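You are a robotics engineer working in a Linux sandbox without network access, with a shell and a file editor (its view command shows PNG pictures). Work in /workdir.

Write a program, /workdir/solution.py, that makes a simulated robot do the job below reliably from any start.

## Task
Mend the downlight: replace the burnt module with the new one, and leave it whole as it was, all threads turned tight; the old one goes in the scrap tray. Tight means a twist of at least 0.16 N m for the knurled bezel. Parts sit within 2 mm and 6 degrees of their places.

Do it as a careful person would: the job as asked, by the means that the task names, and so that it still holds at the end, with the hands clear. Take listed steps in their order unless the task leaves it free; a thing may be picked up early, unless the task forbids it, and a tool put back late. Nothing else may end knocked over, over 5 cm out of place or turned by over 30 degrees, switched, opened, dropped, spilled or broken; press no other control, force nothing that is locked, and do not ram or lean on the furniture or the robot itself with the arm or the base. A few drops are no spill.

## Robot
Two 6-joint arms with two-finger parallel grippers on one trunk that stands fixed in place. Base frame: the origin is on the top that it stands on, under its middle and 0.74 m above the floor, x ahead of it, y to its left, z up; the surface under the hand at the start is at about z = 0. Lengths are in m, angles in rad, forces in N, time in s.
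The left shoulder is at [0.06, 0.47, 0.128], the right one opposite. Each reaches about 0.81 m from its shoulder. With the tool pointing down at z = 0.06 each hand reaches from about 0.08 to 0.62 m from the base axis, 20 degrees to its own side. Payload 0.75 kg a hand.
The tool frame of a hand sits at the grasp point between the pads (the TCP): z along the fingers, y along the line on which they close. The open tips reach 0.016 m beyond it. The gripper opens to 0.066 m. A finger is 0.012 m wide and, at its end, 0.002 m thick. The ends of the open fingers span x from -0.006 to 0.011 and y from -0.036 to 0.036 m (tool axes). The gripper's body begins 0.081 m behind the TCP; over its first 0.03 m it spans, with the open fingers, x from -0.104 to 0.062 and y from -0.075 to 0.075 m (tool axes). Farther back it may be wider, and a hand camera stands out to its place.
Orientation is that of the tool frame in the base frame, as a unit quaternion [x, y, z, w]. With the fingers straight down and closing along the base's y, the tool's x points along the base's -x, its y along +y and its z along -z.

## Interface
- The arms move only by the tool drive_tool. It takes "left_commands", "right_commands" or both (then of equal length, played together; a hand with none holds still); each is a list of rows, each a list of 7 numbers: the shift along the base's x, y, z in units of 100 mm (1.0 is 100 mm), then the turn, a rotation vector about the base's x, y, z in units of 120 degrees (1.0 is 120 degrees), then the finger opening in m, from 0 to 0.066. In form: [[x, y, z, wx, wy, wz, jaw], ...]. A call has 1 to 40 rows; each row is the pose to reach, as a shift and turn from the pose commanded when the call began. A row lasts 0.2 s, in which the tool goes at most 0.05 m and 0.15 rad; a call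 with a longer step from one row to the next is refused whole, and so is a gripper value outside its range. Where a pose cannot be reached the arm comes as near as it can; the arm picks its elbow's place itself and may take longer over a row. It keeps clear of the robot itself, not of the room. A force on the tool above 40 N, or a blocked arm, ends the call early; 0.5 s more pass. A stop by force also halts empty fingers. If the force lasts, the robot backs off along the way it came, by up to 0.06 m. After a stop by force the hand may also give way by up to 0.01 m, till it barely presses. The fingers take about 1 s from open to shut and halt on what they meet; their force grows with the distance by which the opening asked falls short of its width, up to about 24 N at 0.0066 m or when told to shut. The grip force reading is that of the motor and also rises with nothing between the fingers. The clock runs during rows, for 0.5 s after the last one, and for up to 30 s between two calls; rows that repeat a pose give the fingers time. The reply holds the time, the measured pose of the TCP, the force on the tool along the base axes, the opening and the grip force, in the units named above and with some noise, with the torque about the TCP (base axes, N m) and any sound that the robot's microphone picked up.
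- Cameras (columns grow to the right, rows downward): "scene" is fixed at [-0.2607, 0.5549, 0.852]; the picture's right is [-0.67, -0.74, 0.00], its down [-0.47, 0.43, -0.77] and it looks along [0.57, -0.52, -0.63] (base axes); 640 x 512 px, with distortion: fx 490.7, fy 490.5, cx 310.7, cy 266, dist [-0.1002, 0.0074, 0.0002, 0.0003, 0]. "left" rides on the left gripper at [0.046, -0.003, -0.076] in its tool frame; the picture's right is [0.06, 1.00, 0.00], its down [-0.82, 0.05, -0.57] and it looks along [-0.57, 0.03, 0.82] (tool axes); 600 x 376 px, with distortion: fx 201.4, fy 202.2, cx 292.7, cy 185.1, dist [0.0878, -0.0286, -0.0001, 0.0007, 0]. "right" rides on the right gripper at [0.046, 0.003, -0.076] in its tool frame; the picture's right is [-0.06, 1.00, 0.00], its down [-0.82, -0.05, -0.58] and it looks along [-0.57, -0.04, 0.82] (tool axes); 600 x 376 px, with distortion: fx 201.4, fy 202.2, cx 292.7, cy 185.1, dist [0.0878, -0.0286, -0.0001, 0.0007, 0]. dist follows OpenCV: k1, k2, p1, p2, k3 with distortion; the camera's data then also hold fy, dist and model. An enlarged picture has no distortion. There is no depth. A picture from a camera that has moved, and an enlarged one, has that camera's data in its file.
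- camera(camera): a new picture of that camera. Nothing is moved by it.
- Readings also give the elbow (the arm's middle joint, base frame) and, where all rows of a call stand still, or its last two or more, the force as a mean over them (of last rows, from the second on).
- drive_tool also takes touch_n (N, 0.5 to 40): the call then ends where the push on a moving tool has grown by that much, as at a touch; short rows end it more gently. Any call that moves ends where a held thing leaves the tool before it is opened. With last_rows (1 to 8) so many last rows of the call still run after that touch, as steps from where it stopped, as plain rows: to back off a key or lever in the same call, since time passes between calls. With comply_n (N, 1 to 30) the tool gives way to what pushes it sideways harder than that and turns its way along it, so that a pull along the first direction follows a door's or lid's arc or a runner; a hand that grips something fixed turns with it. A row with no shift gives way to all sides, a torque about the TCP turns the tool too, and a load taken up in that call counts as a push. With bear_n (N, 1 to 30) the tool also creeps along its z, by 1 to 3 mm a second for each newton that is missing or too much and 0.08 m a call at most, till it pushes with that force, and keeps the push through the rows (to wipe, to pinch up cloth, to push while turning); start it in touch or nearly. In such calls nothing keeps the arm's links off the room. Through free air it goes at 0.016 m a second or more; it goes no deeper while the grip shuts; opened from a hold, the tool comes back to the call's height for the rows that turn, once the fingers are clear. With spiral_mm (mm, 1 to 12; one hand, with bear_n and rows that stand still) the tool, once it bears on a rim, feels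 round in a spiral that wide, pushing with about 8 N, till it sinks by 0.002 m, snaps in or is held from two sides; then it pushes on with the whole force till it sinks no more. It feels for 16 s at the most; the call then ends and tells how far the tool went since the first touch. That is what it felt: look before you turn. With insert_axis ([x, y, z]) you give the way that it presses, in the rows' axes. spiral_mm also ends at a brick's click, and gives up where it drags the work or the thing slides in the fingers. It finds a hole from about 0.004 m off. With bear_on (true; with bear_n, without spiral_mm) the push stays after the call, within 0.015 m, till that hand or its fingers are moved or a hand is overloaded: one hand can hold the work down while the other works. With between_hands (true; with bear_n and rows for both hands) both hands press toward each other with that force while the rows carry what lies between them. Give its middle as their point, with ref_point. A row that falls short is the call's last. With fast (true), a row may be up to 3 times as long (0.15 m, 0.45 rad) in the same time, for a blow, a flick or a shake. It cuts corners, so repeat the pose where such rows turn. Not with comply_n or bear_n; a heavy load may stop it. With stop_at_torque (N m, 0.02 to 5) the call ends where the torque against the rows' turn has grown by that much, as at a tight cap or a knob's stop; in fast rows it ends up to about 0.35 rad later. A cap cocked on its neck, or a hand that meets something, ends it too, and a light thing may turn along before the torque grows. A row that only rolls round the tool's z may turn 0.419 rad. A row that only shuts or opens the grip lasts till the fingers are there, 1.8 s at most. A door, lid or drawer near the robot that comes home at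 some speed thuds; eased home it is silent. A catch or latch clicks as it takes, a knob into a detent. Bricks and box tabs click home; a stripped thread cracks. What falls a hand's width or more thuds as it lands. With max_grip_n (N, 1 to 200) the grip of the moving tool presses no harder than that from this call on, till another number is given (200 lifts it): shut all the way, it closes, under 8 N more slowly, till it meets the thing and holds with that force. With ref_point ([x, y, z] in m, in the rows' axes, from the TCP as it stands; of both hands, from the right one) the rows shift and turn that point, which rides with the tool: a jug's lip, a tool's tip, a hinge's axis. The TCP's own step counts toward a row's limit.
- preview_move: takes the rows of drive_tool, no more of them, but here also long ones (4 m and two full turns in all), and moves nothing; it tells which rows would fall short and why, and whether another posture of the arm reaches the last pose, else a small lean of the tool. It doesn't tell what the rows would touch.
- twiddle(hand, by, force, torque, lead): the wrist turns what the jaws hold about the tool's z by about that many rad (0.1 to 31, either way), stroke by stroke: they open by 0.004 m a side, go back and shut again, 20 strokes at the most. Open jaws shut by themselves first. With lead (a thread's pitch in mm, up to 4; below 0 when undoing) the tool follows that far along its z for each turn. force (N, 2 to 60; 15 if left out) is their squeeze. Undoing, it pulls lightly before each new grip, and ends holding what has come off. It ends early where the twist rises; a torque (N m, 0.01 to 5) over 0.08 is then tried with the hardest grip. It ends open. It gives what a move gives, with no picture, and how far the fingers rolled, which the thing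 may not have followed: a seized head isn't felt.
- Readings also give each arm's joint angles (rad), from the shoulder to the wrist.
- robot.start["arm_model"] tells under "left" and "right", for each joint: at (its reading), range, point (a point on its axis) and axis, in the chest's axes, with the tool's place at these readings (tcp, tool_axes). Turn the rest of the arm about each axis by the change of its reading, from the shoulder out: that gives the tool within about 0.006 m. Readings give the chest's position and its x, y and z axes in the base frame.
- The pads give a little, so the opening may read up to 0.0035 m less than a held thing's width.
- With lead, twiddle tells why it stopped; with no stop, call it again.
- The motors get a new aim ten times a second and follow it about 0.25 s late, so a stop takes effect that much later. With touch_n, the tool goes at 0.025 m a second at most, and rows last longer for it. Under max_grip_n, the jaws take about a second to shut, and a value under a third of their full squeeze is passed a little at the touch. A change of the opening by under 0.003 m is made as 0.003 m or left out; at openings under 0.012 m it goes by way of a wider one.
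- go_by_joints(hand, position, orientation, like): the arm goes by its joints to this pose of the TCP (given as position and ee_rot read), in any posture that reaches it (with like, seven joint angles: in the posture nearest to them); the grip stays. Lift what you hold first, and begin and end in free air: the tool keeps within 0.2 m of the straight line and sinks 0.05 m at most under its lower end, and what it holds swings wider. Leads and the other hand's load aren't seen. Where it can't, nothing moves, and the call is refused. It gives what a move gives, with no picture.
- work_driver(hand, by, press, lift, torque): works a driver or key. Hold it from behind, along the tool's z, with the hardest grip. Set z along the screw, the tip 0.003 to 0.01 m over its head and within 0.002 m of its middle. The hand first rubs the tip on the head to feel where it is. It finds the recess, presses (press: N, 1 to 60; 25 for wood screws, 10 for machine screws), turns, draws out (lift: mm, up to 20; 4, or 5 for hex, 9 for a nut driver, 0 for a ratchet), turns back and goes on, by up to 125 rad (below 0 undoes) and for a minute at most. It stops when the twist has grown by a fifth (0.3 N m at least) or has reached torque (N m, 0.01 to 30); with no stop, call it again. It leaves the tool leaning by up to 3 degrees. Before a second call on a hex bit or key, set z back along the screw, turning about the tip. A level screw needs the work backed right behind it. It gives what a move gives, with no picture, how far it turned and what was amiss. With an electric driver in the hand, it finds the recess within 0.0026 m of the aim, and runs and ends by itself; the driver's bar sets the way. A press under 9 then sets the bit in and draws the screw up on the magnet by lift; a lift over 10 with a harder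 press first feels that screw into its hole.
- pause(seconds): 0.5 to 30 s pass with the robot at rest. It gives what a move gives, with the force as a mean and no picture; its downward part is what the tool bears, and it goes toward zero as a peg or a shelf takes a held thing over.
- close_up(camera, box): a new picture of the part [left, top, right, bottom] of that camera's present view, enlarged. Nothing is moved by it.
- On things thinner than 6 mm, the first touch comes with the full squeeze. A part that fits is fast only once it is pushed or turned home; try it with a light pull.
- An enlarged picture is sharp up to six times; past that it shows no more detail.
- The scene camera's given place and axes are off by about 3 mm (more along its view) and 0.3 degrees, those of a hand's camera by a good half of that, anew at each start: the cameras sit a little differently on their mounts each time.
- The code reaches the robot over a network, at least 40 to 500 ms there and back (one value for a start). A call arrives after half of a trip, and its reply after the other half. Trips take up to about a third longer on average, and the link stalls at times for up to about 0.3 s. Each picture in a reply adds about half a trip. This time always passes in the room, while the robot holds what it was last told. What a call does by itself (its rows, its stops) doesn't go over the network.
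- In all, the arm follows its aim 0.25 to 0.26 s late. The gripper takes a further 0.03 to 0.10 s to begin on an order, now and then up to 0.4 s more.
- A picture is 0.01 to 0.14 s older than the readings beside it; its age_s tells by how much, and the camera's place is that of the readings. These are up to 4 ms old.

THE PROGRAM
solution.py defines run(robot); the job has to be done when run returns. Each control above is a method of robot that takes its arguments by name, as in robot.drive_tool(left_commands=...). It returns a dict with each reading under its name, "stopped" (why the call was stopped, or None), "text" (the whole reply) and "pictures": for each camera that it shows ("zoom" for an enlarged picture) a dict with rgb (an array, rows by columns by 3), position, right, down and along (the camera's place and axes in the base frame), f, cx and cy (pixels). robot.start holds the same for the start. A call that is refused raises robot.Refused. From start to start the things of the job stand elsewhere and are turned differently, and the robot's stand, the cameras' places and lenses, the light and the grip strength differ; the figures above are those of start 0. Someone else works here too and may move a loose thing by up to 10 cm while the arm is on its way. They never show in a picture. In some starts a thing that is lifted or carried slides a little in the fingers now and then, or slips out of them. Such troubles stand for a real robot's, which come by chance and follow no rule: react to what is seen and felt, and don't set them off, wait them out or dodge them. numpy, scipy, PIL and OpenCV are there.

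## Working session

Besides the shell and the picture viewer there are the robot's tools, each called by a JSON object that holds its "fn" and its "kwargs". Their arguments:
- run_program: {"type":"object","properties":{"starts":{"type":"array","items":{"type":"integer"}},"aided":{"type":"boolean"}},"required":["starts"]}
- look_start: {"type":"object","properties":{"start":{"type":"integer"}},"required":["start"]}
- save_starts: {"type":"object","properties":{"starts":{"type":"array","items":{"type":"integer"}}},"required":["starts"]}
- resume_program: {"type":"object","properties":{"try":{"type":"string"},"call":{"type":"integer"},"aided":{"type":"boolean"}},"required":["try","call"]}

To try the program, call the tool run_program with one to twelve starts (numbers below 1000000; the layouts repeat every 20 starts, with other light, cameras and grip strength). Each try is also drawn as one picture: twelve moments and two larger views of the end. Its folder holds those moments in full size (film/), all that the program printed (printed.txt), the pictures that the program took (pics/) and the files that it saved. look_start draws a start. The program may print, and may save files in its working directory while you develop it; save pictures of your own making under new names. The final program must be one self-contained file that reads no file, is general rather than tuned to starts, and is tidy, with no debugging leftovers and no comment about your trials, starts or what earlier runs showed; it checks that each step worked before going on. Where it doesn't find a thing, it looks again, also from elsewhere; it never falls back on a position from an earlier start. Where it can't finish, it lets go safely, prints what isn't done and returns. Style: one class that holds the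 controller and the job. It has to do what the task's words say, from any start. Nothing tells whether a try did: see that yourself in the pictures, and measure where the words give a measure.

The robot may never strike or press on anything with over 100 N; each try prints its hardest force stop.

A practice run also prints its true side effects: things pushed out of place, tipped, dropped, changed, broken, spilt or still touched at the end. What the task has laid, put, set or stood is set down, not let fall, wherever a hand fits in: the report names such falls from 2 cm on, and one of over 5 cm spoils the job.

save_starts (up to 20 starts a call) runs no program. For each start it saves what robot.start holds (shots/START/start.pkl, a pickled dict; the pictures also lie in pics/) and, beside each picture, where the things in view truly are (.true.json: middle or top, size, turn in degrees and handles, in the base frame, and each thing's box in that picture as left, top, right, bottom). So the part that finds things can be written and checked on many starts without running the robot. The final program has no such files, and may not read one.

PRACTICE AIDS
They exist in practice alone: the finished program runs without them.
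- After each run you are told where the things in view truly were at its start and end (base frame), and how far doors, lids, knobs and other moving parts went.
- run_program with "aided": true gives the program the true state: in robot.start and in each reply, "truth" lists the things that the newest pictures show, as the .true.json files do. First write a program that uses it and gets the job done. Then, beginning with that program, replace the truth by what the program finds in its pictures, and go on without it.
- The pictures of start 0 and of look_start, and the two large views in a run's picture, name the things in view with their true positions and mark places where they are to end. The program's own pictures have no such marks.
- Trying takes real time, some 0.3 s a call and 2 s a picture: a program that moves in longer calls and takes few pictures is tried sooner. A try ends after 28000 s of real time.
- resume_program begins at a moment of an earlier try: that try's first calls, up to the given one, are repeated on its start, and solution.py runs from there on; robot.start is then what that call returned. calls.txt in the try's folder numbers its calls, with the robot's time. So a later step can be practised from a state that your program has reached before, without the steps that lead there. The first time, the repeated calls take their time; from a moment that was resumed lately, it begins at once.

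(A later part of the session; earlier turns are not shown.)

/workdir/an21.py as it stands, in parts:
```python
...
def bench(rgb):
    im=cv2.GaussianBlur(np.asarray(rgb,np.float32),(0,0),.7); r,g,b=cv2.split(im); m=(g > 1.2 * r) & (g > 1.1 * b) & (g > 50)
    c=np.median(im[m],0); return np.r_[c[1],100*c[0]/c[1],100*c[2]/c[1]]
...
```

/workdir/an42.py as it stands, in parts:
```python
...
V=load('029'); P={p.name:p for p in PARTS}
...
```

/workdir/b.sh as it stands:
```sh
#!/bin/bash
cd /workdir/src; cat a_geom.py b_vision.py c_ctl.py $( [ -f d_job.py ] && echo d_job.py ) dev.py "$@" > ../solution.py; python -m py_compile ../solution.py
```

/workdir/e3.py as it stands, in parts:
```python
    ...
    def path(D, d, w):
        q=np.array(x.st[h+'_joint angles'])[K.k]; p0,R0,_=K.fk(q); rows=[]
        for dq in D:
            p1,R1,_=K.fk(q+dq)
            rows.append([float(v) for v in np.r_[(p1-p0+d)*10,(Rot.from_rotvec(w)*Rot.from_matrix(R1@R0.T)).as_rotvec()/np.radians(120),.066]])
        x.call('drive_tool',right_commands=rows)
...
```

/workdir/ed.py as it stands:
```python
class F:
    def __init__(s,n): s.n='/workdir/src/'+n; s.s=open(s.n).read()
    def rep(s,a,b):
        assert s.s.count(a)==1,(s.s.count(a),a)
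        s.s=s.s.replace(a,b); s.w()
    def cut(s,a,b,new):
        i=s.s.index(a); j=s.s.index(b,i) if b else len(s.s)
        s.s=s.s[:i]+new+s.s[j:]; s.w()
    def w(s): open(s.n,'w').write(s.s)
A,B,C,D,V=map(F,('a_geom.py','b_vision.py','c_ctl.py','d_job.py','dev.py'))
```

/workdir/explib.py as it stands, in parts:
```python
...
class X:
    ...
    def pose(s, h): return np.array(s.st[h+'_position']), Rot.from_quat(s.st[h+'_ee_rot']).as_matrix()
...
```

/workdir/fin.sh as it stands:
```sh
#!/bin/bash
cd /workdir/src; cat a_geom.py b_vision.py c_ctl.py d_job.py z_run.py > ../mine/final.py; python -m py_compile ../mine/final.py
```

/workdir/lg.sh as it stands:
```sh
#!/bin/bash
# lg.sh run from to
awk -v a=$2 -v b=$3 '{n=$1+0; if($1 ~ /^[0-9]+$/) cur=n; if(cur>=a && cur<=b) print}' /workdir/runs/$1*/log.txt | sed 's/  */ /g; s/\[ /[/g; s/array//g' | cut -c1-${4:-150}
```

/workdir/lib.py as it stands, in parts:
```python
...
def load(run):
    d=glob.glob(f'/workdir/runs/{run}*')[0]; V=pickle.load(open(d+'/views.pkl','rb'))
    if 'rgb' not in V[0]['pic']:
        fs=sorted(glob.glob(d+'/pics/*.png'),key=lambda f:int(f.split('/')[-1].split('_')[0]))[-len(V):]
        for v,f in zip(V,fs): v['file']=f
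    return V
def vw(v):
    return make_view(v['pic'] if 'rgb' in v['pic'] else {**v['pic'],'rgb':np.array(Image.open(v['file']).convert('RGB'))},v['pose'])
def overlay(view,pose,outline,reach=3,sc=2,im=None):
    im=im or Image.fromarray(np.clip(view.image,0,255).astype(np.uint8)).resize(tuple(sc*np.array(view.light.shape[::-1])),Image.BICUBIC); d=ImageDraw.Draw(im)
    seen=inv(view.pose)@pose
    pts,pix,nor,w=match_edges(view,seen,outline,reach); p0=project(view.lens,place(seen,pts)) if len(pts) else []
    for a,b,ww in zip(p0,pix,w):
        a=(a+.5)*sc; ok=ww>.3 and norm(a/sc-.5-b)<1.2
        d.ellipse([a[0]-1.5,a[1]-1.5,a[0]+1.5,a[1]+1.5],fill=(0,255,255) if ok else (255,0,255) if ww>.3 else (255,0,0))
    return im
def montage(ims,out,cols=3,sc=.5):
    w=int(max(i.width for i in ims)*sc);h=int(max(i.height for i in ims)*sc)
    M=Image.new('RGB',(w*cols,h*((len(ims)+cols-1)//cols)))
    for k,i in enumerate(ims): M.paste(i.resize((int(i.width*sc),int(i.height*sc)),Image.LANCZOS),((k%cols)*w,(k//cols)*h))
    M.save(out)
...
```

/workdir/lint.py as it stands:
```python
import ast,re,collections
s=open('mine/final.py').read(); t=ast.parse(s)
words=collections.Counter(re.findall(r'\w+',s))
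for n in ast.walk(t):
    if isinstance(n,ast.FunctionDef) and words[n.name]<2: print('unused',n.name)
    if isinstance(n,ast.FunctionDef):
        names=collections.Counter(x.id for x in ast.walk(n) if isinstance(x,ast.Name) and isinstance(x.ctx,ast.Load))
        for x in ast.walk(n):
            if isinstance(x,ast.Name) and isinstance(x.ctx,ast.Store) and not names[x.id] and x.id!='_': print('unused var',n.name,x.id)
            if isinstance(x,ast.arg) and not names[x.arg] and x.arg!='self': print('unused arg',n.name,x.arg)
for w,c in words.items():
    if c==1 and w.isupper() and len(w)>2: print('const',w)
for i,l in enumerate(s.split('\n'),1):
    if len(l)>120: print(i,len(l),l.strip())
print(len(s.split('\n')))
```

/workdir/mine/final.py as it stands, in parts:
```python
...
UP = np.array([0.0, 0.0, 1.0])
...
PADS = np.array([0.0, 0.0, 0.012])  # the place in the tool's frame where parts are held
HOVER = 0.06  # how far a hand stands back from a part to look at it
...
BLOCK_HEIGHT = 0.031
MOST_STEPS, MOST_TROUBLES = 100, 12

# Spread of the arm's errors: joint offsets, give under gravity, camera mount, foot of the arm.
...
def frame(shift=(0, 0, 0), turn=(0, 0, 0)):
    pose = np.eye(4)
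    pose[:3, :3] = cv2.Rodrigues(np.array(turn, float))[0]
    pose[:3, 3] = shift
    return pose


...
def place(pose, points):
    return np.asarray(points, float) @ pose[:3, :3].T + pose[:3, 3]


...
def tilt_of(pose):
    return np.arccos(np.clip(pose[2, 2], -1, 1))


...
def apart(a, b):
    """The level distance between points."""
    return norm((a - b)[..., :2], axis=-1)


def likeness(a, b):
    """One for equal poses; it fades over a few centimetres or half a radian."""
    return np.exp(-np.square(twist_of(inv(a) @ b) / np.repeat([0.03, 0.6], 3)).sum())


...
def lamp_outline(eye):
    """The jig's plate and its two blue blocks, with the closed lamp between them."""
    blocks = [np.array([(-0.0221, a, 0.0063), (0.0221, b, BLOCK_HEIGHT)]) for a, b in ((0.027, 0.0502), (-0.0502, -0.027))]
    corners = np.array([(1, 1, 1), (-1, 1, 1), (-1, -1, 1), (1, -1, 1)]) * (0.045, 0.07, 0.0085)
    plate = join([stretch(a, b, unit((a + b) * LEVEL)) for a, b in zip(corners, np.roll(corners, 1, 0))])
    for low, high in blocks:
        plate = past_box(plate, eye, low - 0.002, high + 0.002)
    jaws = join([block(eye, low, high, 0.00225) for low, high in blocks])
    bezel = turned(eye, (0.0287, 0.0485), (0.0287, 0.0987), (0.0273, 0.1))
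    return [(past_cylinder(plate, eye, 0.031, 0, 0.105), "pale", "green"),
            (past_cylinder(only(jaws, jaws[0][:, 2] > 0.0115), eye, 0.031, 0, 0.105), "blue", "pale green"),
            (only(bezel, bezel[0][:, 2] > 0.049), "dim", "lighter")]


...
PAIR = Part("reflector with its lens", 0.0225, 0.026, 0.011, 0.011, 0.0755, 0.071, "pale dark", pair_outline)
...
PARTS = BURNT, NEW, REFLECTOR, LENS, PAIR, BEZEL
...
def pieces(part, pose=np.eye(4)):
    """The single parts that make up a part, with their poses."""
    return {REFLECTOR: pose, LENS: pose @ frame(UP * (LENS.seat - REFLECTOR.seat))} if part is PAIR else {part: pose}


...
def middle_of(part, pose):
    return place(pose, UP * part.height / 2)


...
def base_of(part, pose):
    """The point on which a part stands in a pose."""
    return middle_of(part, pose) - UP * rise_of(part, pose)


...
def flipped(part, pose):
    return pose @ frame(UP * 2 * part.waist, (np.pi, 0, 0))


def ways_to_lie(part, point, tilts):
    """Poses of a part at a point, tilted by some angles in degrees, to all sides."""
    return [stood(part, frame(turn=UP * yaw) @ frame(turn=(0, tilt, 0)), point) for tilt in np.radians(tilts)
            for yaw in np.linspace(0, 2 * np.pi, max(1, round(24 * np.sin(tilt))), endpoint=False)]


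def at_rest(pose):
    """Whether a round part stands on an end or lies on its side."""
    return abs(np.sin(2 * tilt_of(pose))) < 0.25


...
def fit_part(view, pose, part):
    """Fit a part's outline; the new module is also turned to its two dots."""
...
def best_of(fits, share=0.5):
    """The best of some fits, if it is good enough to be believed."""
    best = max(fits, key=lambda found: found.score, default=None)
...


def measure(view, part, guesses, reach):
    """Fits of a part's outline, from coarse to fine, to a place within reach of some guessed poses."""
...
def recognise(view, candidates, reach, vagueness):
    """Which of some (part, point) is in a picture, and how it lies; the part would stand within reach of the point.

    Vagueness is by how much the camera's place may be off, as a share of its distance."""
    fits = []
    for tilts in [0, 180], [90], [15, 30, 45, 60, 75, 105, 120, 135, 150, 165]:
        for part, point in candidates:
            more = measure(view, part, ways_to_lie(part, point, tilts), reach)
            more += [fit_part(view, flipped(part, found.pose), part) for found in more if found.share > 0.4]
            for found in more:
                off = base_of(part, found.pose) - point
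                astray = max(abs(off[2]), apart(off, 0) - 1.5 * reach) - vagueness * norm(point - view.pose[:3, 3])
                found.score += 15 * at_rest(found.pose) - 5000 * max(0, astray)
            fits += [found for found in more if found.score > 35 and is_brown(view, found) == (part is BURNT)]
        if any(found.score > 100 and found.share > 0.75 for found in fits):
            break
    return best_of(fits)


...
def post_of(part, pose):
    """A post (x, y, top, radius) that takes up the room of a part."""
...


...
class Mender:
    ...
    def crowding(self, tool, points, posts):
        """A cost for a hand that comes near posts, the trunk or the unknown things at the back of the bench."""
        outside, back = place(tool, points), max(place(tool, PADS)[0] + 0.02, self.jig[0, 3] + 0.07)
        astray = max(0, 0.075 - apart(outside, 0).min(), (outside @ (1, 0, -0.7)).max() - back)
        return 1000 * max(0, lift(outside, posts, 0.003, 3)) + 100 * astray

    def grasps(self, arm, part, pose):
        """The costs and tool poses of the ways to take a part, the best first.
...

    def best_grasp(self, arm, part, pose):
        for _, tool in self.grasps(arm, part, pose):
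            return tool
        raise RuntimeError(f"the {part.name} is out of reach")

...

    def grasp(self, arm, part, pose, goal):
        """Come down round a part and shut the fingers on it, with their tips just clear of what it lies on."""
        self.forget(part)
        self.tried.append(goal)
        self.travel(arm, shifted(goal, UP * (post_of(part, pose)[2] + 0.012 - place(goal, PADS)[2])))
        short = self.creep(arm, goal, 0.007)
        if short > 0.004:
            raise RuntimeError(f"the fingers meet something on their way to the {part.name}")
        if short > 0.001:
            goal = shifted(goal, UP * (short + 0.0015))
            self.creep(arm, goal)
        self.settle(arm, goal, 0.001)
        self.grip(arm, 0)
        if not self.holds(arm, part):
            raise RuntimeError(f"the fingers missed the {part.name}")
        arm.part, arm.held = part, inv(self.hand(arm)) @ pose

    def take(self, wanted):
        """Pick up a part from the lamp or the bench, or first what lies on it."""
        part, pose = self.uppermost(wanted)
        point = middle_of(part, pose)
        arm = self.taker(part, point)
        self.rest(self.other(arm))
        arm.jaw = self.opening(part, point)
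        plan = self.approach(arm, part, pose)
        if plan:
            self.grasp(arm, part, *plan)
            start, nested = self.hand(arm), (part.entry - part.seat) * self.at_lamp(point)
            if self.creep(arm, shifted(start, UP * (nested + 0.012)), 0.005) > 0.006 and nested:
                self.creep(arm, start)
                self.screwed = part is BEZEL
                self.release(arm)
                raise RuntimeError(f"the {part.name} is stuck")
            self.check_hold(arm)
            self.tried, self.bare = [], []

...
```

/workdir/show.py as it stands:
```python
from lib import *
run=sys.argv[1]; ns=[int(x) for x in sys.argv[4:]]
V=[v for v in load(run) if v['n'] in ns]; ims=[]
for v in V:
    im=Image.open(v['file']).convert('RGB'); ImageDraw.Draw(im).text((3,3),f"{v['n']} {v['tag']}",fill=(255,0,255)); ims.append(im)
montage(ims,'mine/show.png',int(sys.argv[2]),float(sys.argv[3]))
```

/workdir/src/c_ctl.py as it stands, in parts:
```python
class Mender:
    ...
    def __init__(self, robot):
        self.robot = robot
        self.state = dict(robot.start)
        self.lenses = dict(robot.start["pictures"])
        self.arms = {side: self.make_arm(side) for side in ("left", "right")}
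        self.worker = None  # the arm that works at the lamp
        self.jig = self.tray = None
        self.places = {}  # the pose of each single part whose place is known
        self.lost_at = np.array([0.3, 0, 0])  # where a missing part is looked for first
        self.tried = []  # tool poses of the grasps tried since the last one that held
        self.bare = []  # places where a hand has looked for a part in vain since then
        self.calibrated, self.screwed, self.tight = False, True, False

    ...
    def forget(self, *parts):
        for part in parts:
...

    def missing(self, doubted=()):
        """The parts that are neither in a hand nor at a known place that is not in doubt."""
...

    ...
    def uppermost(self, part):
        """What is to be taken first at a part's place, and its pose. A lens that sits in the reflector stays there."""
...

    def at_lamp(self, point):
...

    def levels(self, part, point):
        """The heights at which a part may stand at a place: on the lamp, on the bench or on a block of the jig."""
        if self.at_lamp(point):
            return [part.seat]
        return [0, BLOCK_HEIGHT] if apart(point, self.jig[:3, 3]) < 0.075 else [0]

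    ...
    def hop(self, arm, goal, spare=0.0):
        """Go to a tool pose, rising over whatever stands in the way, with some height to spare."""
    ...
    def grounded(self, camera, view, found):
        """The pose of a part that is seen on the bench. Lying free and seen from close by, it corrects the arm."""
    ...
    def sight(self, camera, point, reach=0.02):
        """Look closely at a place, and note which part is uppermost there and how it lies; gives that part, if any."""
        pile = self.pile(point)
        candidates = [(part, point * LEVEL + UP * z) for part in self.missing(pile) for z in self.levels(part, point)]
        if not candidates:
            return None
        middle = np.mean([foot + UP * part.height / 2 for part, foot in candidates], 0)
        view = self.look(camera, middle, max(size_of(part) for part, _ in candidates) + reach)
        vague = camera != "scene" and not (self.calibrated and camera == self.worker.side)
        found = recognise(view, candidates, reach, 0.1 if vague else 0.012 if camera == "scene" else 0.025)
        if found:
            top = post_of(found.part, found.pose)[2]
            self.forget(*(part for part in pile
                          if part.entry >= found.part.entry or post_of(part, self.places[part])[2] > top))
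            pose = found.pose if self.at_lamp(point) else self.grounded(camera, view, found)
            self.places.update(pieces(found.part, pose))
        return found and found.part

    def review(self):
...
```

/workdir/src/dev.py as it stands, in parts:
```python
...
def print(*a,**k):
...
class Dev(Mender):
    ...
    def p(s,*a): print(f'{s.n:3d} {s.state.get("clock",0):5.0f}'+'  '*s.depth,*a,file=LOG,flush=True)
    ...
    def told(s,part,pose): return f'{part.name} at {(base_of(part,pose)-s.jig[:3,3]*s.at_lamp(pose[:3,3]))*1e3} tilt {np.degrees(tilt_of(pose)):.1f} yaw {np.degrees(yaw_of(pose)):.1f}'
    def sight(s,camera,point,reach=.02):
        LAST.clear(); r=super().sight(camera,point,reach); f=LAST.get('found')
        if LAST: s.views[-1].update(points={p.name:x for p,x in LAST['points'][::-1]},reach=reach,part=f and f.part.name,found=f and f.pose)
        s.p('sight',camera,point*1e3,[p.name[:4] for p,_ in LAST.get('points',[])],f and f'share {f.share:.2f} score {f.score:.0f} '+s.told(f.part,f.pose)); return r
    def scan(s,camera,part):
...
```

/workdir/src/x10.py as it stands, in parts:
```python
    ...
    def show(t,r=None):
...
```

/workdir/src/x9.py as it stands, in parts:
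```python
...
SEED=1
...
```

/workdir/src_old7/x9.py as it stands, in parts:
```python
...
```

View /workdir/start0/pics/000_scene.png

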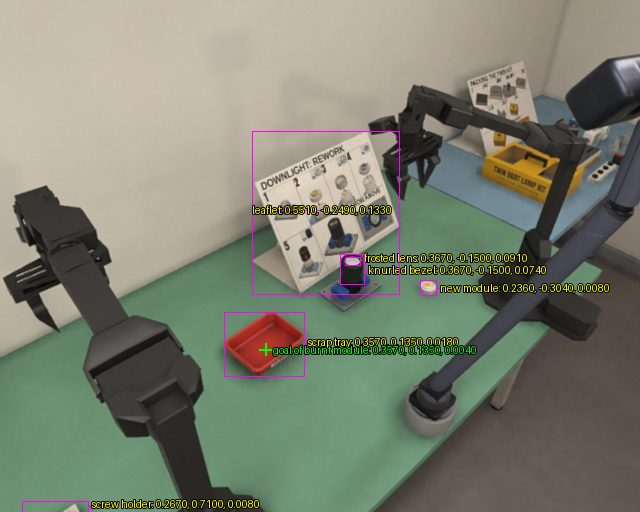

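```bash
cd /workdir; ./lg.sh 039_start77 258 268 200; ./lg.sh 039_start77 284 292 200; ./lg.sh 039_start77 308 316 200;  ./lg.sh 039_start77 332 339 200; ./lg.sh 039_start77 412 428 200; python show.py 039_start77 3 0.6 260 286 311 357 427 768
```

```text
258 325 sight scene [77.5 325. 0. ] ['new '] share 0.89 score 104 new module at [76.07 319.07 6.3 ] tilt 90.0 yaw 160.5
258 325 ==== step {'beze': [241, 79, 26, 0], 'refl': [419, -112, 17, 180], 'lens': [419, -112, 7, 180], 'burn': [358, 340, 12, 0], 'new ': [76, 319, 21, 90]}
258 325 TAKE new module
258 325 REST right
258 325 APPROACH left new module 
259 335 travel err [0. -1.3 1.8] l [-251.1 260.1 68. ] tilt [-35.9 0.8] q6 -0.49 F [1.1, -2.3, -1.3] M [-0.05, -0.01, -0.01] w 0.058
260 335 sight left [76.07 319.07 20.5 ] ['new '] share 0.60 score 74 new module at [76.4 325.69 0.88] tilt 89.9 yaw 28.7
260 335 GRASP left new module 
261 338 travel err [2.3 -0. 0.2] l [-287.3 269.7 54.2] tilt [-37. 1.2] q6 -0.51 F [2.1, -0.8, -0.9] M [-0.02, 0.0, -0.04] w 0.058
261 338 CREEP left 0.007
262 338 . -7.0 l [-290.6 269.8 46.7] tilt [-36.7 0.9] q6 -0.51 F [0.5, 0.2, 1.3] M [0.08, 0.0, -0.03] w 0.058
263 339 . -7.0 l [-290.1 269.8 39.8] tilt [-36.8 1.3] q6 -0.48 F [0.3, -0.1, 1.3] M [0.06, 0.03, 0.01] w 0.058
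264 340 . -7.0 l [-289.7 270. 32.7] tilt [-36.7 1.3] q6 -0.47 F [0.7, -0.3, 1.1] M [0.05, 0.0, 0.0] w 0.058
265 341 . -7.0 l [-289.8 270.2 31.8] tilt [-36.7 1.3] q6 -0.47 F [-0.8, -0.1, 1.6] M [0.05, 0.03, 0.01] w 0.058
266 341 . -7.0 l [-289.8 270.2 31.6] tilt [-36.7 1.3] q6 -0.47 F [0.2, -0.2, 0.9] M [0.05, 0.04, 0.01] w 0.058
267 342 . -7.0 l [-289.9 270.3 31.5] tilt [-36.7 1.3] q6 -0.47 F [0.7, -0.3, 0.9] M [0.05, 0.01, -0.02] w 0.058
268 343 . -7.0 l [-290. 270.3 31.5] tilt [-36.7 1.3] q6 -0.47 F [1.1, 0.2, 0.0] M [0.06, 0.01, -0.01] w 0.058
Trouble: the fingers meet something on their way to the new module.
268 343 ==== recover {'beze': [241, 79, 26, 0], 'refl': [419, -112, 17, 180], 'lens': [419, -112, 7, 180], 'burn': [358, 340, 12, 0]}
284 363 sight scene [77.5 325. 0. ] ['new '] share 0.89 score 104 new module at [76.01 318.88 6.5 ] tilt 90.0 yaw 133.3
284 363 ==== step {'beze': [241, 79, 26, 0], 'refl': [419, -112, 17, 180], 'lens': [419, -112, 7, 180], 'burn': [358, 340, 12, 0], 'new ': [76, 319, 21, 90]}
284 363 TAKE new module
284 363 REST right
284 363 APPROACH left new module 
285 370 travel err [1. -1.3 1.5] l [-274. 260.8 80.1] tilt [-13.8 -0.6] q6 2.16 F [1.2, -1.3, 0.9] M [0.01, -0.07, 0.03] w 0.058
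286 370 correct True share 0.80 [0.01 -0.01 0.03 -0.01 0. 0. ]
286 370 sight left [76.01 318.88 20.5 ] ['new '] share 0.80 score 139 new module at [76.2 326.22 0.79] tilt 90.0 yaw -92.4
286 370 GRASP left new module 
287 371 travel err [0. 0.2 -0.4] l [-289.8 270.6 52.6] tilt [-14.2 1.1] q6 2.12 F [0.8, 0.1, 1.7] M [0.04, -0.02, -0.08] w 0.058
287 371 CREEP left 0.007
288 372 . -7.0 l [-290.6 270.7 46.7] tilt [-14.3 1. ] q6 2.13 F [0.4, 0.3, 1.5] M [0.07, -0.03, 0.01] w 0.058
289 373 . -7.0 l [-290.4 271.1 45.1] tilt [-14.4 1. ] q6 2.13 F [0.2, -0.5, 1.3] M [0.05, 0.01, 0.01] w 0.058
290 374 . -7.0 l [-290.5 271.2 45. ] tilt [-14.4 1. ] q6 2.13 F [0.0, -0.1, 0.7] M [0.06, 0.01, 0.0] w 0.058
291 374 . -7.0 l [-290.5 271.3 44.9] tilt [-14.4 1. ] q6 2.13 F [-0.2, 0.0, 1.4] M [0.07, 0.0, 0.01] w 0.058
292 375 . -7.0 l [-290.5 271.4 44.8] tilt [-14.4 1. ] q6 2.13 F [-0.7, -0.9, 1.7] M [0.05, 0.01, 0.01] w 0.058
Trouble: the fingers meet something on their way to the new module.
292 375 ==== recover {'beze': [241, 79, 26, 0], 'refl': [419, -112, 17, 180], 'lens': [419, -112, 7, 180], 'burn': [358, 340, 12, 0]}
308 398 sight scene [77.5 325. 0. ] ['new '] share 0.88 score 102 new module at [75.99 318.8 6.57] tilt 90.0 yaw 153.7
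308 398 ==== step {'beze': [241, 79, 26, 0], 'refl': [419, -112, 17, 180], 'lens': [419, -112, 7, 180], 'burn': [358, 340, 12, 0], 'new ': [76, 319, 21, 90]}
308 398 TAKE new module
308 398 REST right
308 398 APPROACH left new module 
310 412 travel err [-0.8 0.6 0.3] l [-324.8 264.8 70.2] tilt [31.5 -2. ] q6 -2.49 F [1.6, 1.4, -0.7] M [-0.04, 0.03, -0.03] w 0.058
311 412 correct True share 0.99 [0. 0. 0. -0. -0. -0.]
311 412 sight left [75.99 318.8 20.5 ] ['new '] share 0.99 score 95 new module at [76.92 326.14 0.01] tilt 90.3 yaw -172.6
311 412 GRASP left new module 
312 416 travel err [-13.6 -5. 8.2] l [-302.9 265. 61. ] tilt [31.1 -2.5] q6 -2.45 F [-7.7, -5.6, 4.0] M [0.27, 0.0, 0.48] w 0.0571
312 416 CREEP left 0.007
313 416 . -7.0 l [-302.5 265.1 60.7] tilt [31. -2.6] q6 -2.45 F [-6.7, -6.3, 4.8] M [0.37, 0.05, 0.5] w 0.0571
314 417 . -7.0 l [-302.5 264.9 60.4] tilt [31. -2.5] q6 -2.45 F [-6.7, -7.3, 3.7] M [0.36, 0.0, 0.49] w 0.0571
315 418 . -7.0 l [-302.4 265. 60.4] tilt [31. -2.5] q6 -2.45 F [-6.3, -6.2, 3.8] M [0.37, 0.02, 0.52] w 0.0571
316 419 . -7.0 l [-302.3 265. 60.3] tilt [31. -2.5] q6 -2.45 F [-7.0, -6.0, 4.4] M [0.38, 0.08, 0.53] w 0.057
Trouble: the fingers meet something on their way to the new module.
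316 419 ==== recover {'beze': [241, 79, 26, 0], 'refl': [419, -112, 17, 180], 'lens': [419, -112, 7, 180], 'burn': [358, 340, 12, 0]}
332 443 sight scene [77.5 325. 0. ] ['new '] share 0.88 score 102 new module at [75.98 318.77 6.61] tilt 90.0 yaw 148.3
332 443 ==== step {'beze': [241, 79, 26, 0], 'refl': [419, -112, 17, 180], 'lens': [419, -112, 7, 180], 'burn': [358, 340, 12, 0], 'new ': [76, 319, 21, 90]}
332 443 TAKE new module
332 443 REST right
332 443 APPROACH left new module 
333 451 travel err [2.6 -3.3 6.2] l [-248.6 257.7 72.4] tilt [-35.9 0.5] q6 -0.50 F [2.3, -1.2, 0.3] M [0.0, -0.04, -0.02] w 0.058
334 451 sight left [75.98 318.77 20.5 ] ['new '] share 0.60 score 74 new module at [76.54 325.59 0.7 ] tilt 90.0 yaw -85.8
335 461 travel err [-0.9 1.2 -0.4] l [-329. 272.5 66.7] tilt [36.6 -1.1] q6 0.55 F [2.6, 1.1, 0.1] M [0.0, 0.11, 0.05] w 0.058
336 461 correct True share 0.98 [-0.01 -0. 0.03 0. 0.01 -0.01]
336 461 sight left [76.54 325.59 21.21] ['new '] share 0.98 score 95 new module at [77.11 326.45 0.55] tilt 90.2 yaw 115.9
336 461 GRASP left new module 
337 464 travel err [-22.6 -4. 6.9] l [-311.7 266.3 59.8] tilt [36. -2.8] q6 0.56 F [-9.6, -6.8, 3.5] M [0.32, 0.01, 0.67] w 0.057
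337 464 CREEP left 0.007
338 464 . -7.0 l [-311.5 266.4 59.7] tilt [36. -2.8] q6 0.56 F [-8.8, -6.6, 3.4] M [0.31, -0.06, 0.68] w 0.057
Trouble: the left arm does not get where it is sent.
339 465 ==== recover {'beze': [241, 79, 26, 0], 'refl': [419, -112, 17, 180], 'lens': [419, -112, 7, 180], 'burn': [358, 340, 12, 0]}
412 561 correct True share 0.76 [-0. 0. -0. -0. -0. 0.]
412 561 sight left [150.57 229.72 20.38] ['new '] share 0.76 score 127 new module at [151.14 229.51 -0.07] tilt 89.7 yaw -24.9
412 561 ==== step {'beze': [241, 79, 26, 0], 'refl': [419, -112, 17, 180], 'lens': [419, -112, 7, 180], 'burn': [358, 340, 12, 0], 'new ': [151, 230, 21, 90]}
412 561 TAKE new module
412 561 REST right
412 561 APPROACH left new module 
413 563 travel err [-0.2 -0.4 0.1] l [-214.1 171.6 68.1] tilt [-14.5 -29. ] q6 1.75 F [-0.1, 0.3, -2.2] M [-0.04, -0.07, 0.01] w 0.0585
414 567 travel err [0.9 -0.6 13.5] l [-191.5 215.7 67.9] tilt [-19.5 -43.1] q6 2.50 F [0.4, -0.8, 1.7] M [0.02, -0.03, 0.03] w 0.0585
415 567 travel err [0.3 0.8 -0.1] l [-192.2 217.3 54.2] tilt [-20.1 -42.5] q6 2.55 F [0.0, 0.4, 0.6] M [0.0, 0.06, -0.04] w 0.0585
416 567 correct True share 0.71 [-0.02 0.01 -0.02 -0.02 0.01 0.02]
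416 567 sight left [151.14 229.51 20.5 ] ['new '] share 0.71 score 110 new module at [151.32 228.35 -0.68] tilt 89.8 yaw -25.0
416 567 GRASP left new module 
417 571 travel err [0.2 3.6 -1.8] l [-213.4 174.2 51.1] tilt [-20.3 -42.3] q6 2.51 F [0.4, 0.7, 0.4] M [-0.02, -0.02, -0.1] w 0.0585
417 571 CREEP left 0.007
418 571 . -7.0 l [-213.6 171.6 43.9] tilt [-20. -42.7] q6 2.56 F [0.6, 0.3, 1.5] M [-0.03, 0.09, -0.01] w 0.0585
419 572 . -7.0 l [-213.4 170.3 37.1] tilt [-20. -42.9] q6 2.62 F [1.1, -0.1, 1.6] M [-0.03, 0.07, -0.01] w 0.0585
420 573 . -7.0 l [-214. 171.2 29. ] tilt [-20.1 -42.7] q6 2.67 F [0.0, -0.4, 1.8] M [0.0, 0.03, -0.01] w 0.0585
421 574 . -7.0 l [-212.5 170.7 22.2] tilt [-19.7 -42.8] q6 2.72 F [1.1, -0.5, 1.2] M [-0.06, 0.05, -0.06] w 0.0585
422 574 . -1.7 l [-212.9 170.5 20.3] tilt [-19.5 -42.9] q6 2.73 F [1.9, -0.1, 2.5] M [0.0, 0.06, -0.05] w 0.0585
422 574 SETTLE left 0.001
423 576 grip l [-214.3 170.4 20.1] tilt [-19.8 -42.7] q6 2.73 F [0.6, 0.3, 3.5] M [0.02, -0.01, 0.03] w 0.0396
423 576 CREEP left 0.005
424 577 . 5.0 l [-214.2 164.5 25.9] tilt [24.6 51.8] q6 2.66 F [-0.6, 1.0, -2.3] M [0.04, -0.04, -0.05] w 0.0396
425 578 . 5.0 l [-217.3 165.6 31.1] tilt [24.9 51.6] q6 2.66 F [0.9, -2.2, -1.9] M [0.06, -0.03, 0.06] w 0.0395
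426 578 . 1.4 l [-215.4 165.3 32.9] tilt [25. 51.5] q6 2.64 F [-1.1, -0.7, -2.0] M [-0.02, -0.09, 0.03] w 0.0395
427 578 inspect None
Trouble: the new module is not in the hand as it should be.
427 578 ==== recover {'beze': [241, 79, 26, 0], 'refl': [419, -112, 17, 180], 'lens': [419, -112, 7, 180], 'burn': [358, 340, 12, 0]}
```

View /workdir/mine/show.png

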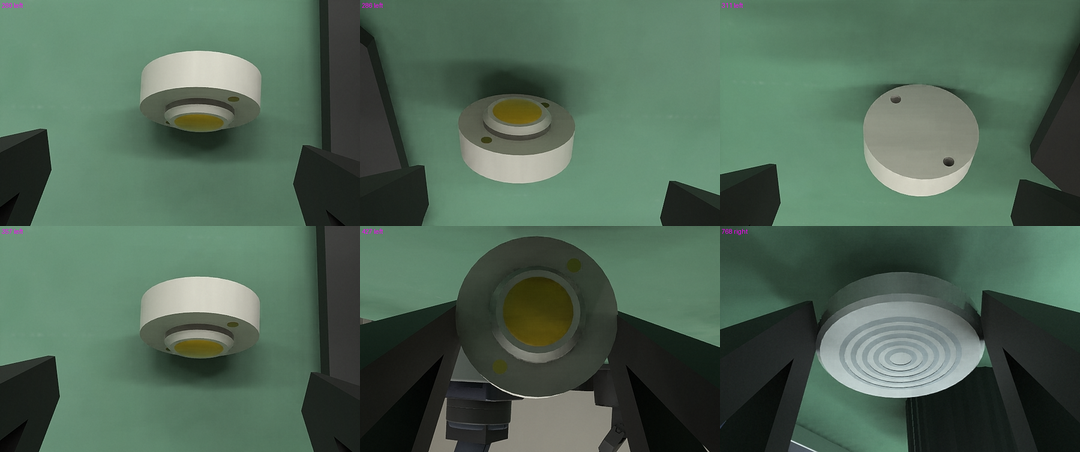

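```bash
cd /workdir; cat > an80.py <<'E'
from lib import *
N={p.name:p for p in PARTS}; ims=[]
for d in sorted(glob.glob('runs/03[4-9]*')):
    try: V=load(d[5:])
    except Exception as e: continue
    for v in V:
        if 'guess' in v and v['found'] is None:
            view=vw(v); part=N[v['part']]; guess=v['guess']; middle=middle_of(part,guess); across=view.pose[:3,0]
            gs=[frame(middle, across * pitch) @ frame(-middle) @ guess for pitch in (0, 0.15, -0.15, 0.3, -0.3)]
            f=best_of(measure(view,part,gs,.012),0)
            t=f"{d[5:]} {v['n']} {part.name[:6]} "+(f"sh {f.share:.2f} sc {f.score:.0f} d {norm(middle_of(part,f.pose)-middle)*1e3:.1f} a {np.degrees(norm(f.pose[:3,2]-guess[:3,2])):.0f}" if f else '')
            print(t)
            im=overlay(view,f.pose,part.outline) if f else overlay(view,guess,part.outline)
            im=im.resize((400,250)); ImageDraw.Draw(im).text((3,3),t,fill=(255,255,0)); ims.append(im)
montage(ims[:20],'mine/show.png',4,1)
E
python an80.py
```

```text
034_start38 271 burnt  sh 0.41 sc 1 d 20.1 a 16
034_start44 297 reflec sh 0.44 sc 10 d 11.2 a 9
035_start66 259 reflec sh 0.25 sc -29 d 6.1 a 17
035_start69 128 reflec sh 0.41 sc 2 d 2.8 a 1
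036_start33 323 reflec sh 0.30 sc -13 d 13.2 a 3
036_start74 271 new mo sh 0.48 sc 25 d 1.0 a 1
036_start79 119 bezel sh 0.24 sc -36 d 10.3 a 2
039_start77 427 new mo sh 0.13 sc -72 d 21.4 a 23
039_start77 565 lens sh 0.29 sc -16 d 8.7 a 15
039_start77 768 lens sh 0.47 sc 10 d 8.7 a 10
039_start82 345 reflec sh 0.40 sc 9 d 4.3 a 6
```

View /workdir/mine/show.png

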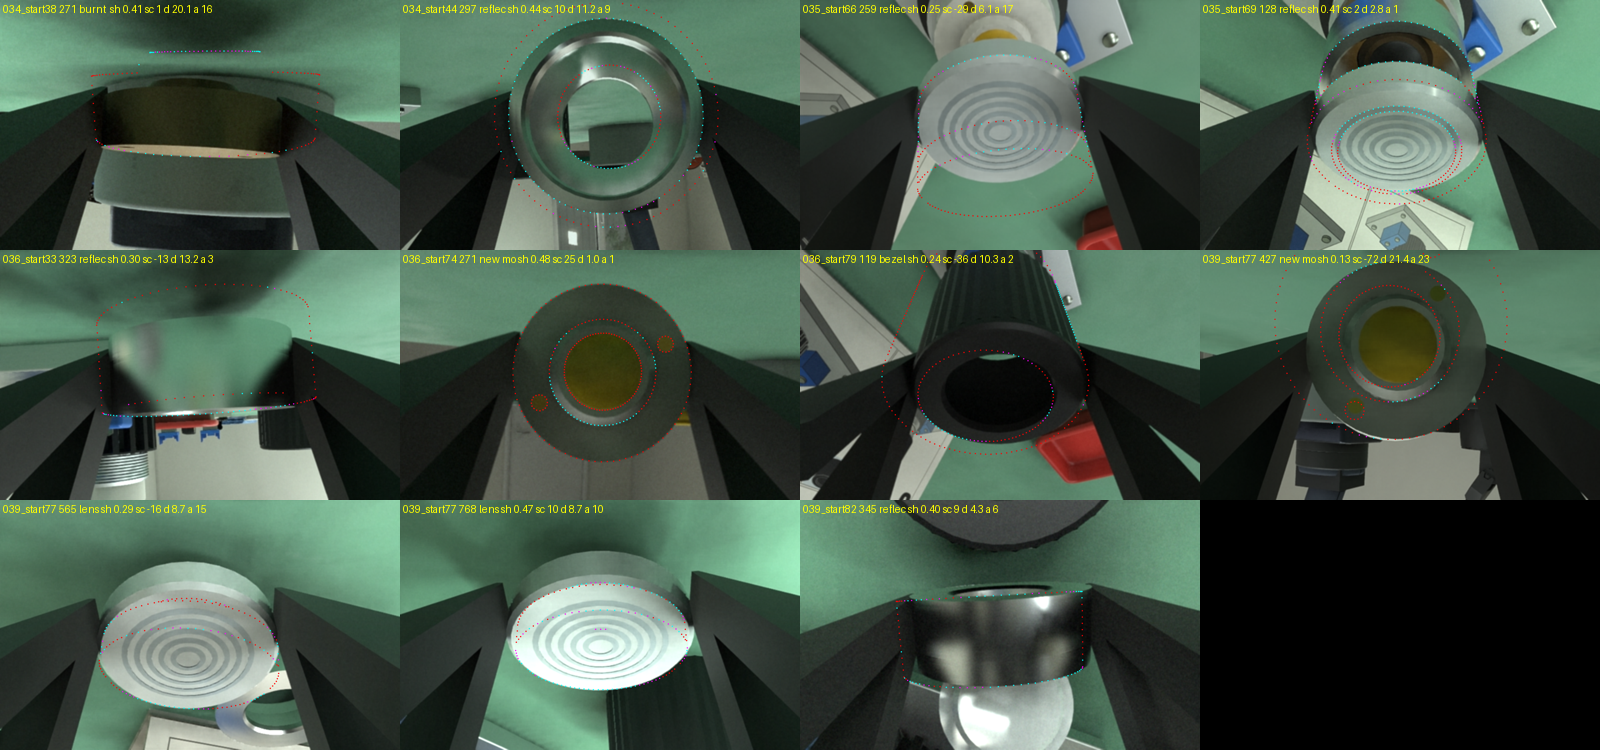

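```bash
cd /workdir; cp -r src src_old9; cat > /tmp/e.py <<'E'
import sys; sys.path.insert(0,'/workdir')
from ed import *
A.rep('''MOST_STEPS, MOST_TROUBLES = 100, 12
''','''MOST_STEPS, MOST_TROUBLES = 100, 14
FAINT, CLEAR = 35, 60  # scores of a fit that may be a part, and of one that surely is
''')
B.rep('''    blocks = [np.array([(-0.0221, a, 0.0063), (0.0221, b, BLOCK_HEIGHT)]) for a, b in ((0.027, 0.0502), (-0.0502, -0.027))]
''','''    blocks = [np.array([(-0.0221, y, 0.0063), (0.0221, y + 0.0232, BLOCK_HEIGHT)]) for y in (0.027, -0.0502)]
''')
B.rep("if found.score > 35 and is_brown","if found.score > FAINT and is_brown")
C.rep('''        self.calibrated, self.screwed''','''        self.lenient = False  # whether a whole search has been in vain since then
        self.calibrated, self.screwed''')
C.rep('''    def levels(self, part, point):''','''    def back(self):
        """The x beyond which unknown things stand on the bench, such as the leaflet with its drawings of the parts."""
        return self.jig[0, 3] + 0.07

    def levels(self, part, point):''')
C.rep('''        if found:
            top = post_of(found.part, found.pose)[2]
            self.forget(*(part for part in pile
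                          if part.entry >= found.part.entry or post_of(part, self.places[part])[2] > top))
            pose = found.pose if self.at_lamp(point) else self.grounded(camera, view, found)
            self.places.update(pieces(found.part, pose))
        return found and found.part
''','''        if not found or found.score < (FAINT if (pile or self.lenient) and point[0] < self.back() else CLEAR):
            return None
        top = post_of(found.part, found.pose)[2]
        self.forget(*(part for part in pile
                      if part.entry >= found.part.entry or post_of(part, self.places[part])[2] > top))
        pose = found.pose if self.at_lamp(point) else self.grounded(camera, view, found)
        self.places.update(pieces(found.part, pose))
        return found.part
''')
C.rep('''        self.bare = []
        raise RuntimeError(f"the {missing[0].name} is nowhere''','''        self.bare, self.lenient = [], True
        raise RuntimeError(f"the {missing[0].name} is nowhere''')
D.rep("max(place(tool, PADS)[0] + 0.02, self.jig[0, 3] + 0.07)","max(place(tool, PADS)[0] + 0.02, self.back())")
D.rep("max(0, 0.075 - apart(outside, 0).min(), (outside @ (1, 0, -0.7)).max() - back)","max(0, 0.075 - apart(outside, 0).min(), (outside @ (1, 0, -0.7)).max() - back)")
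D.rep('''"""A cost for a hand that comes near posts, the trunk or the unknown things at the back of the bench."""''','''"""A cost for a hand that comes near posts, the trunk or the back of the bench."""''')
D.cut('''    def best_grasp(''','''    def grasp(self, arm, part, pose, goal)''','''    def give_up(self, part, pose):
        """Note that a part is not to be had where it was thought to be."""
        self.forget(part)
        self.bare.append(middle_of(part, pose))

    def best_grasp(self, arm, part, pose):
        for _, tool in self.grasps(arm, part, pose):
            return tool
        self.give_up(part, pose)
        raise RuntimeError(f"the {part.name} is out of reach")

    def hover(self, arm, part, pose, goal):
        """Stand back from a grasp and look; gives the part that is seen there, if any."""
        self.lost_at, seen = middle_of(part, pose), None
        try:
            self.hop(arm, goal @ frame(-HOVER * UP))
            seen = self.sight(arm.side, self.lost_at)
        finally:
            if not seen:
                self.give_up(part, pose)
                self.tried.append(goal)
        return seen

    def approach(self, arm, part, pose):
        """Hover over a part and see how it lies; gives its pose and the tool's for it, or None if it has gone."""
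        goal = self.best_grasp(arm, part, pose)
        for _ in range(3):
            seen = self.hover(arm, part, pose, goal)
            top, pose = self.uppermost(seen) if seen else (None, None)
            if top is not part:
                return None
            before, goal = goal, self.best_grasp(arm, part, pose)
            if likeness(before, goal) > 0.75:
                break
        return pose, goal

''')
D.rep("self.tried, self.bare = [], []","self.tried, self.bare, self.lenient = [], [], False")
V.rep("f and f'share {f.share:.2f} score {f.score:.0f} '+s.told(f.part,f.pose))","f and f'share {f.share:.2f} score {f.score:.0f} '+s.told(f.part,f.pose)+('' if r else ' REJECTED'))")
E
python /tmp/e.py; cat an42.py; cat > an81.py <<'E'
from lib import *
N={p.name:p for p in PARTS}
def allfits(v,vague):
    view=vw(v); out=[]
    for name,point in v['points'].items():
        part=N[name]
        more=measure(view,part,ways_to_lie(part,point,[0,180]),v['reach'])
        more+=[fit_part(view,flipped(part,f.pose),part) for f in more if f.share>.4]
        f=max(more,key=lambda f:f.score); off=base_of(part,f.pose)-point
        out.append(f"{name[:4]+name[-4:]} sh {f.share:.2f} sc {f.score:.0f} dz {off[2]*1e3:.1f} t {np.degrees(tilt_of(f.pose)):.0f}")
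    return out,norm(point-view.pose[:3,3])
for v in load(sys.argv[1]):
    if v['n'] in map(int,sys.argv[2:]) and 'points' in v: print(v['n'],v['tag'],v['part'],*allfits(v,.1))
E
python an81.py 039_start77 131 552 670 674 676 678 748 750
```

```text
from lib import *
import time
V=load('029'); P={p.name:p for p in PARTS}
rng=np.random.default_rng(0)
for v in V:
    if v.get('kind') not in sys.argv[1].split(',') or (len(sys.argv)>2 and v['part']!=sys.argv[2]): continue
    part=P[v['part']]; view=vw(v); g=v['guess']; t=time.process_time()
    pt=base_of(part,g)*(1,1,v['kind'] in('held','lamp'))+np.r_[rng.normal(0,.004,2),0]
    f=recognise(view,[(p,pt) for p in ([part] if part not in (LENS,REFLECTOR) else [LENS,REFLECTOR,PAIR])],.02,.012 if v["tag"]=="scene" else .025); t=time.process_time()-t
    if f is None: print(v['n'],part.name,v['kind'],'tilt %.0f'%np.degrees(tilt_of(g)),'NONE'); continue
    if f.part is not part: print(v["n"],part.name,v["kind"],"as",f.part.name,"<<<<")
    ang=np.degrees(np.arccos(np.clip(f.pose[:3,2]@g[:3,2],-1,1)))
    print(v['n'],part.name,v['kind'],'tilt %.0f'%np.degrees(tilt_of(g)),'share %.2f score %.0f'%(f.share,f.score),'err %.0f'%ang,'d',((middle_of(part,f.pose)-middle_of(part,g))*1e3).round(1),'z %.1f'%(base_of(part,f.pose)[2]*1e3),'t %.1f'%t,'<<<<' if ang>12 else '',flush=True)
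131 scene reflector with its lens ['refllens sh 0.79 sc 97 dz -7.4 t 180', 'lenslens sh 0.27 sc -30 dz -7.3 t 174', 'reflctor sh 0.34 sc -16 dz -1.2 t 174'] 0.8939861128675323
552 right lens ['refllens sh 0.32 sc -19 dz -7.1 t 173', 'lenslens sh 0.97 sc 175 dz -4.9 t 3', 'reflctor sh 0.58 sc 41 dz -9.6 t 171'] 0.1666005448703981
670 right reflector ['reflctor sh 0.65 sc 61 dz -1.7 t 179'] 0.541430158279876
674 right reflector with its lens ['refllens sh 0.86 sc 162 dz -13.5 t 0', 'lenslens sh 0.52 sc 38 dz -5.3 t 8', 'reflctor sh 0.43 sc 7 dz -7.5 t 173'] 0.15625570224523694
676 right reflector with its lens ['refllens sh 0.89 sc 172 dz -13.3 t 0', 'lenslens sh 0.96 sc 168 dz -0.3 t 1', 'reflctor sh 0.58 sc 39 dz -5.4 t 173'] 0.15252265133263054
678 right reflector with its lens ['refllens sh 0.89 sc 173 dz -13.4 t 0', 'lenslens sh 0.97 sc 172 dz -0.4 t 1', 'reflctor sh 0.75 sc 78 dz -6.8 t 178'] 0.14927286526275182
748 right reflector with its lens ['refllens sh 0.82 sc 142 dz -12.7 t 4', 'lenslens sh 0.49 sc 27 dz -9.0 t 11', 'reflctor sh 0.82 sc 92 dz -4.5 t 177'] 0.16692348663442233
750 right lens ['refllens sh 0.81 sc 153 dz -6.1 t 3', 'lenslens sh 0.92 sc 159 dz 6.9 t 3', 'reflctor sh 0.50 sc 24 dz 0.5 t 178'] 0.16672569558735578
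```

```bash
cd /workdir; cat > /tmp/e.py <<'E'
import sys; sys.path.insert(0,'/workdir')
from ed import *
B.rep('''        for part, point in candidates:
            more = measure(view, part, ways_to_lie(part, point, tilts), reach)
            more += [fit_part(view, flipped(part, found.pose), part) for found in more if found.share > 0.4]
''','''        for part, point in reversed(candidates):
            more, best = measure(view, part, ways_to_lie(part, point, tilts), reach), best_of(fits)
            more += [fit_part(view, flipped(part, found.pose), part) for found in more if found.share > 0.4]
            if best and best.part is PAIR and part in pieces(PAIR):
                more.append(fit_part(view, pieces(PAIR, best.pose)[part], part))
''')
B.rep("found.score += 15 * at_rest(found.pose) - 5000 * max(0, astray)","found.score += 15 * at_rest(found.pose) - 1000 * abs(off[2]) - 4000 * max(0, astray)")
E
python /tmp/e.py; cat > an82.py <<'E'
from lib import *
import multiprocessing as mp
N={p.name:p for p in PARTS}
def one(d):
    out=[]
    try: V=load(d[5:])
    except Exception: return out
    log=open(d+'/log.txt').read().split('\n')
    for v in V:
        if v.get('part') and 'points' in v and 'reflector with its lens' in v['points']:
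            view=vw(v); c=[(p,v['points'][p.name]) for p in PARTS if p.name in v['points']]
            w='left' if v['jig'][1,3]>-.025 else 'right'
            f=recognise(view,c,v['reach'],.012 if v['tag']=='scene' else .025 if v['tag']==w else .1)
            old=[l for l in log if l.strip().startswith(f"{v['n']} ") and ' sight ' in l]
            old=old[0].split('share')[1][:18] if old else ''
            if not f or f.part.name!=v['part'] or norm(f.pose[:3,2]-v['found'][:3,2])>.2:
                out.append(f"{d[5:]} {v['n']} {v['tag']} old {v['part']} {old} t {np.degrees(tilt_of(v['found'])):.0f} -> "+(f"{f.part.name} sh {f.share:.2f} sc {f.score:.0f} t {np.degrees(tilt_of(f.pose)):.0f} z {base_of(f.part,f.pose)[2]*1e3:.1f}" if f else 'None'))
            else: out.append(None)
    return out
cv2.setNumThreads(1)
with mp.Pool(2) as P:
    n=0
    for o in P.imap(one,sorted(glob.glob('runs/03[59]*'))):
        n+=len(o)
        for l in o:
            if l: print(l,flush=True)
print(n)
E
export OMP_NUM_THREADS=1 OPENBLAS_NUM_THREADS=1; time python an82.py
```

```text
039_start76 163 left old reflector  0.56 score 37 ref t 93 -> None
039_start77 131 scene old reflector with its lens  0.79 score 112 re t 180 -> reflector sh 0.92 sc 139 t 180 z 0.6
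039_start77 674 right old reflector with its lens  0.86 score 177 re t 0 -> lens sh 0.91 sc 170 t 0 z -0.5
039_start77 676 right old reflector with its lens  0.89 score 187 re t 0 -> lens sh 0.96 sc 183 t 1 z -0.3
039_start77 678 right old reflector with its lens  0.89 score 188 re t 0 -> lens sh 0.97 sc 187 t 1 z -0.4
039_start77 748 right old reflector with its lens  0.82 score 157 re t 4 -> lens sh 0.85 sc 148 t 3 z 1.4
039_start79 149 left old reflector  0.59 score 41 ref t 87 -> None
039_start82 143 scene old reflector  0.57 score 38 ref t 94 -> None
162
real	1m11.821s
user	2m18.378s
sys	0m0.224s
```

```bash
cd /workdir; ./fin.sh; python lint.py; ./b.sh x9.py
```

```text
unused run
unused __init__
const INTER_AREA
const INTER_LINEAR
const BORDER_CONSTANT
const BORDER_REPLICATE
1646
```

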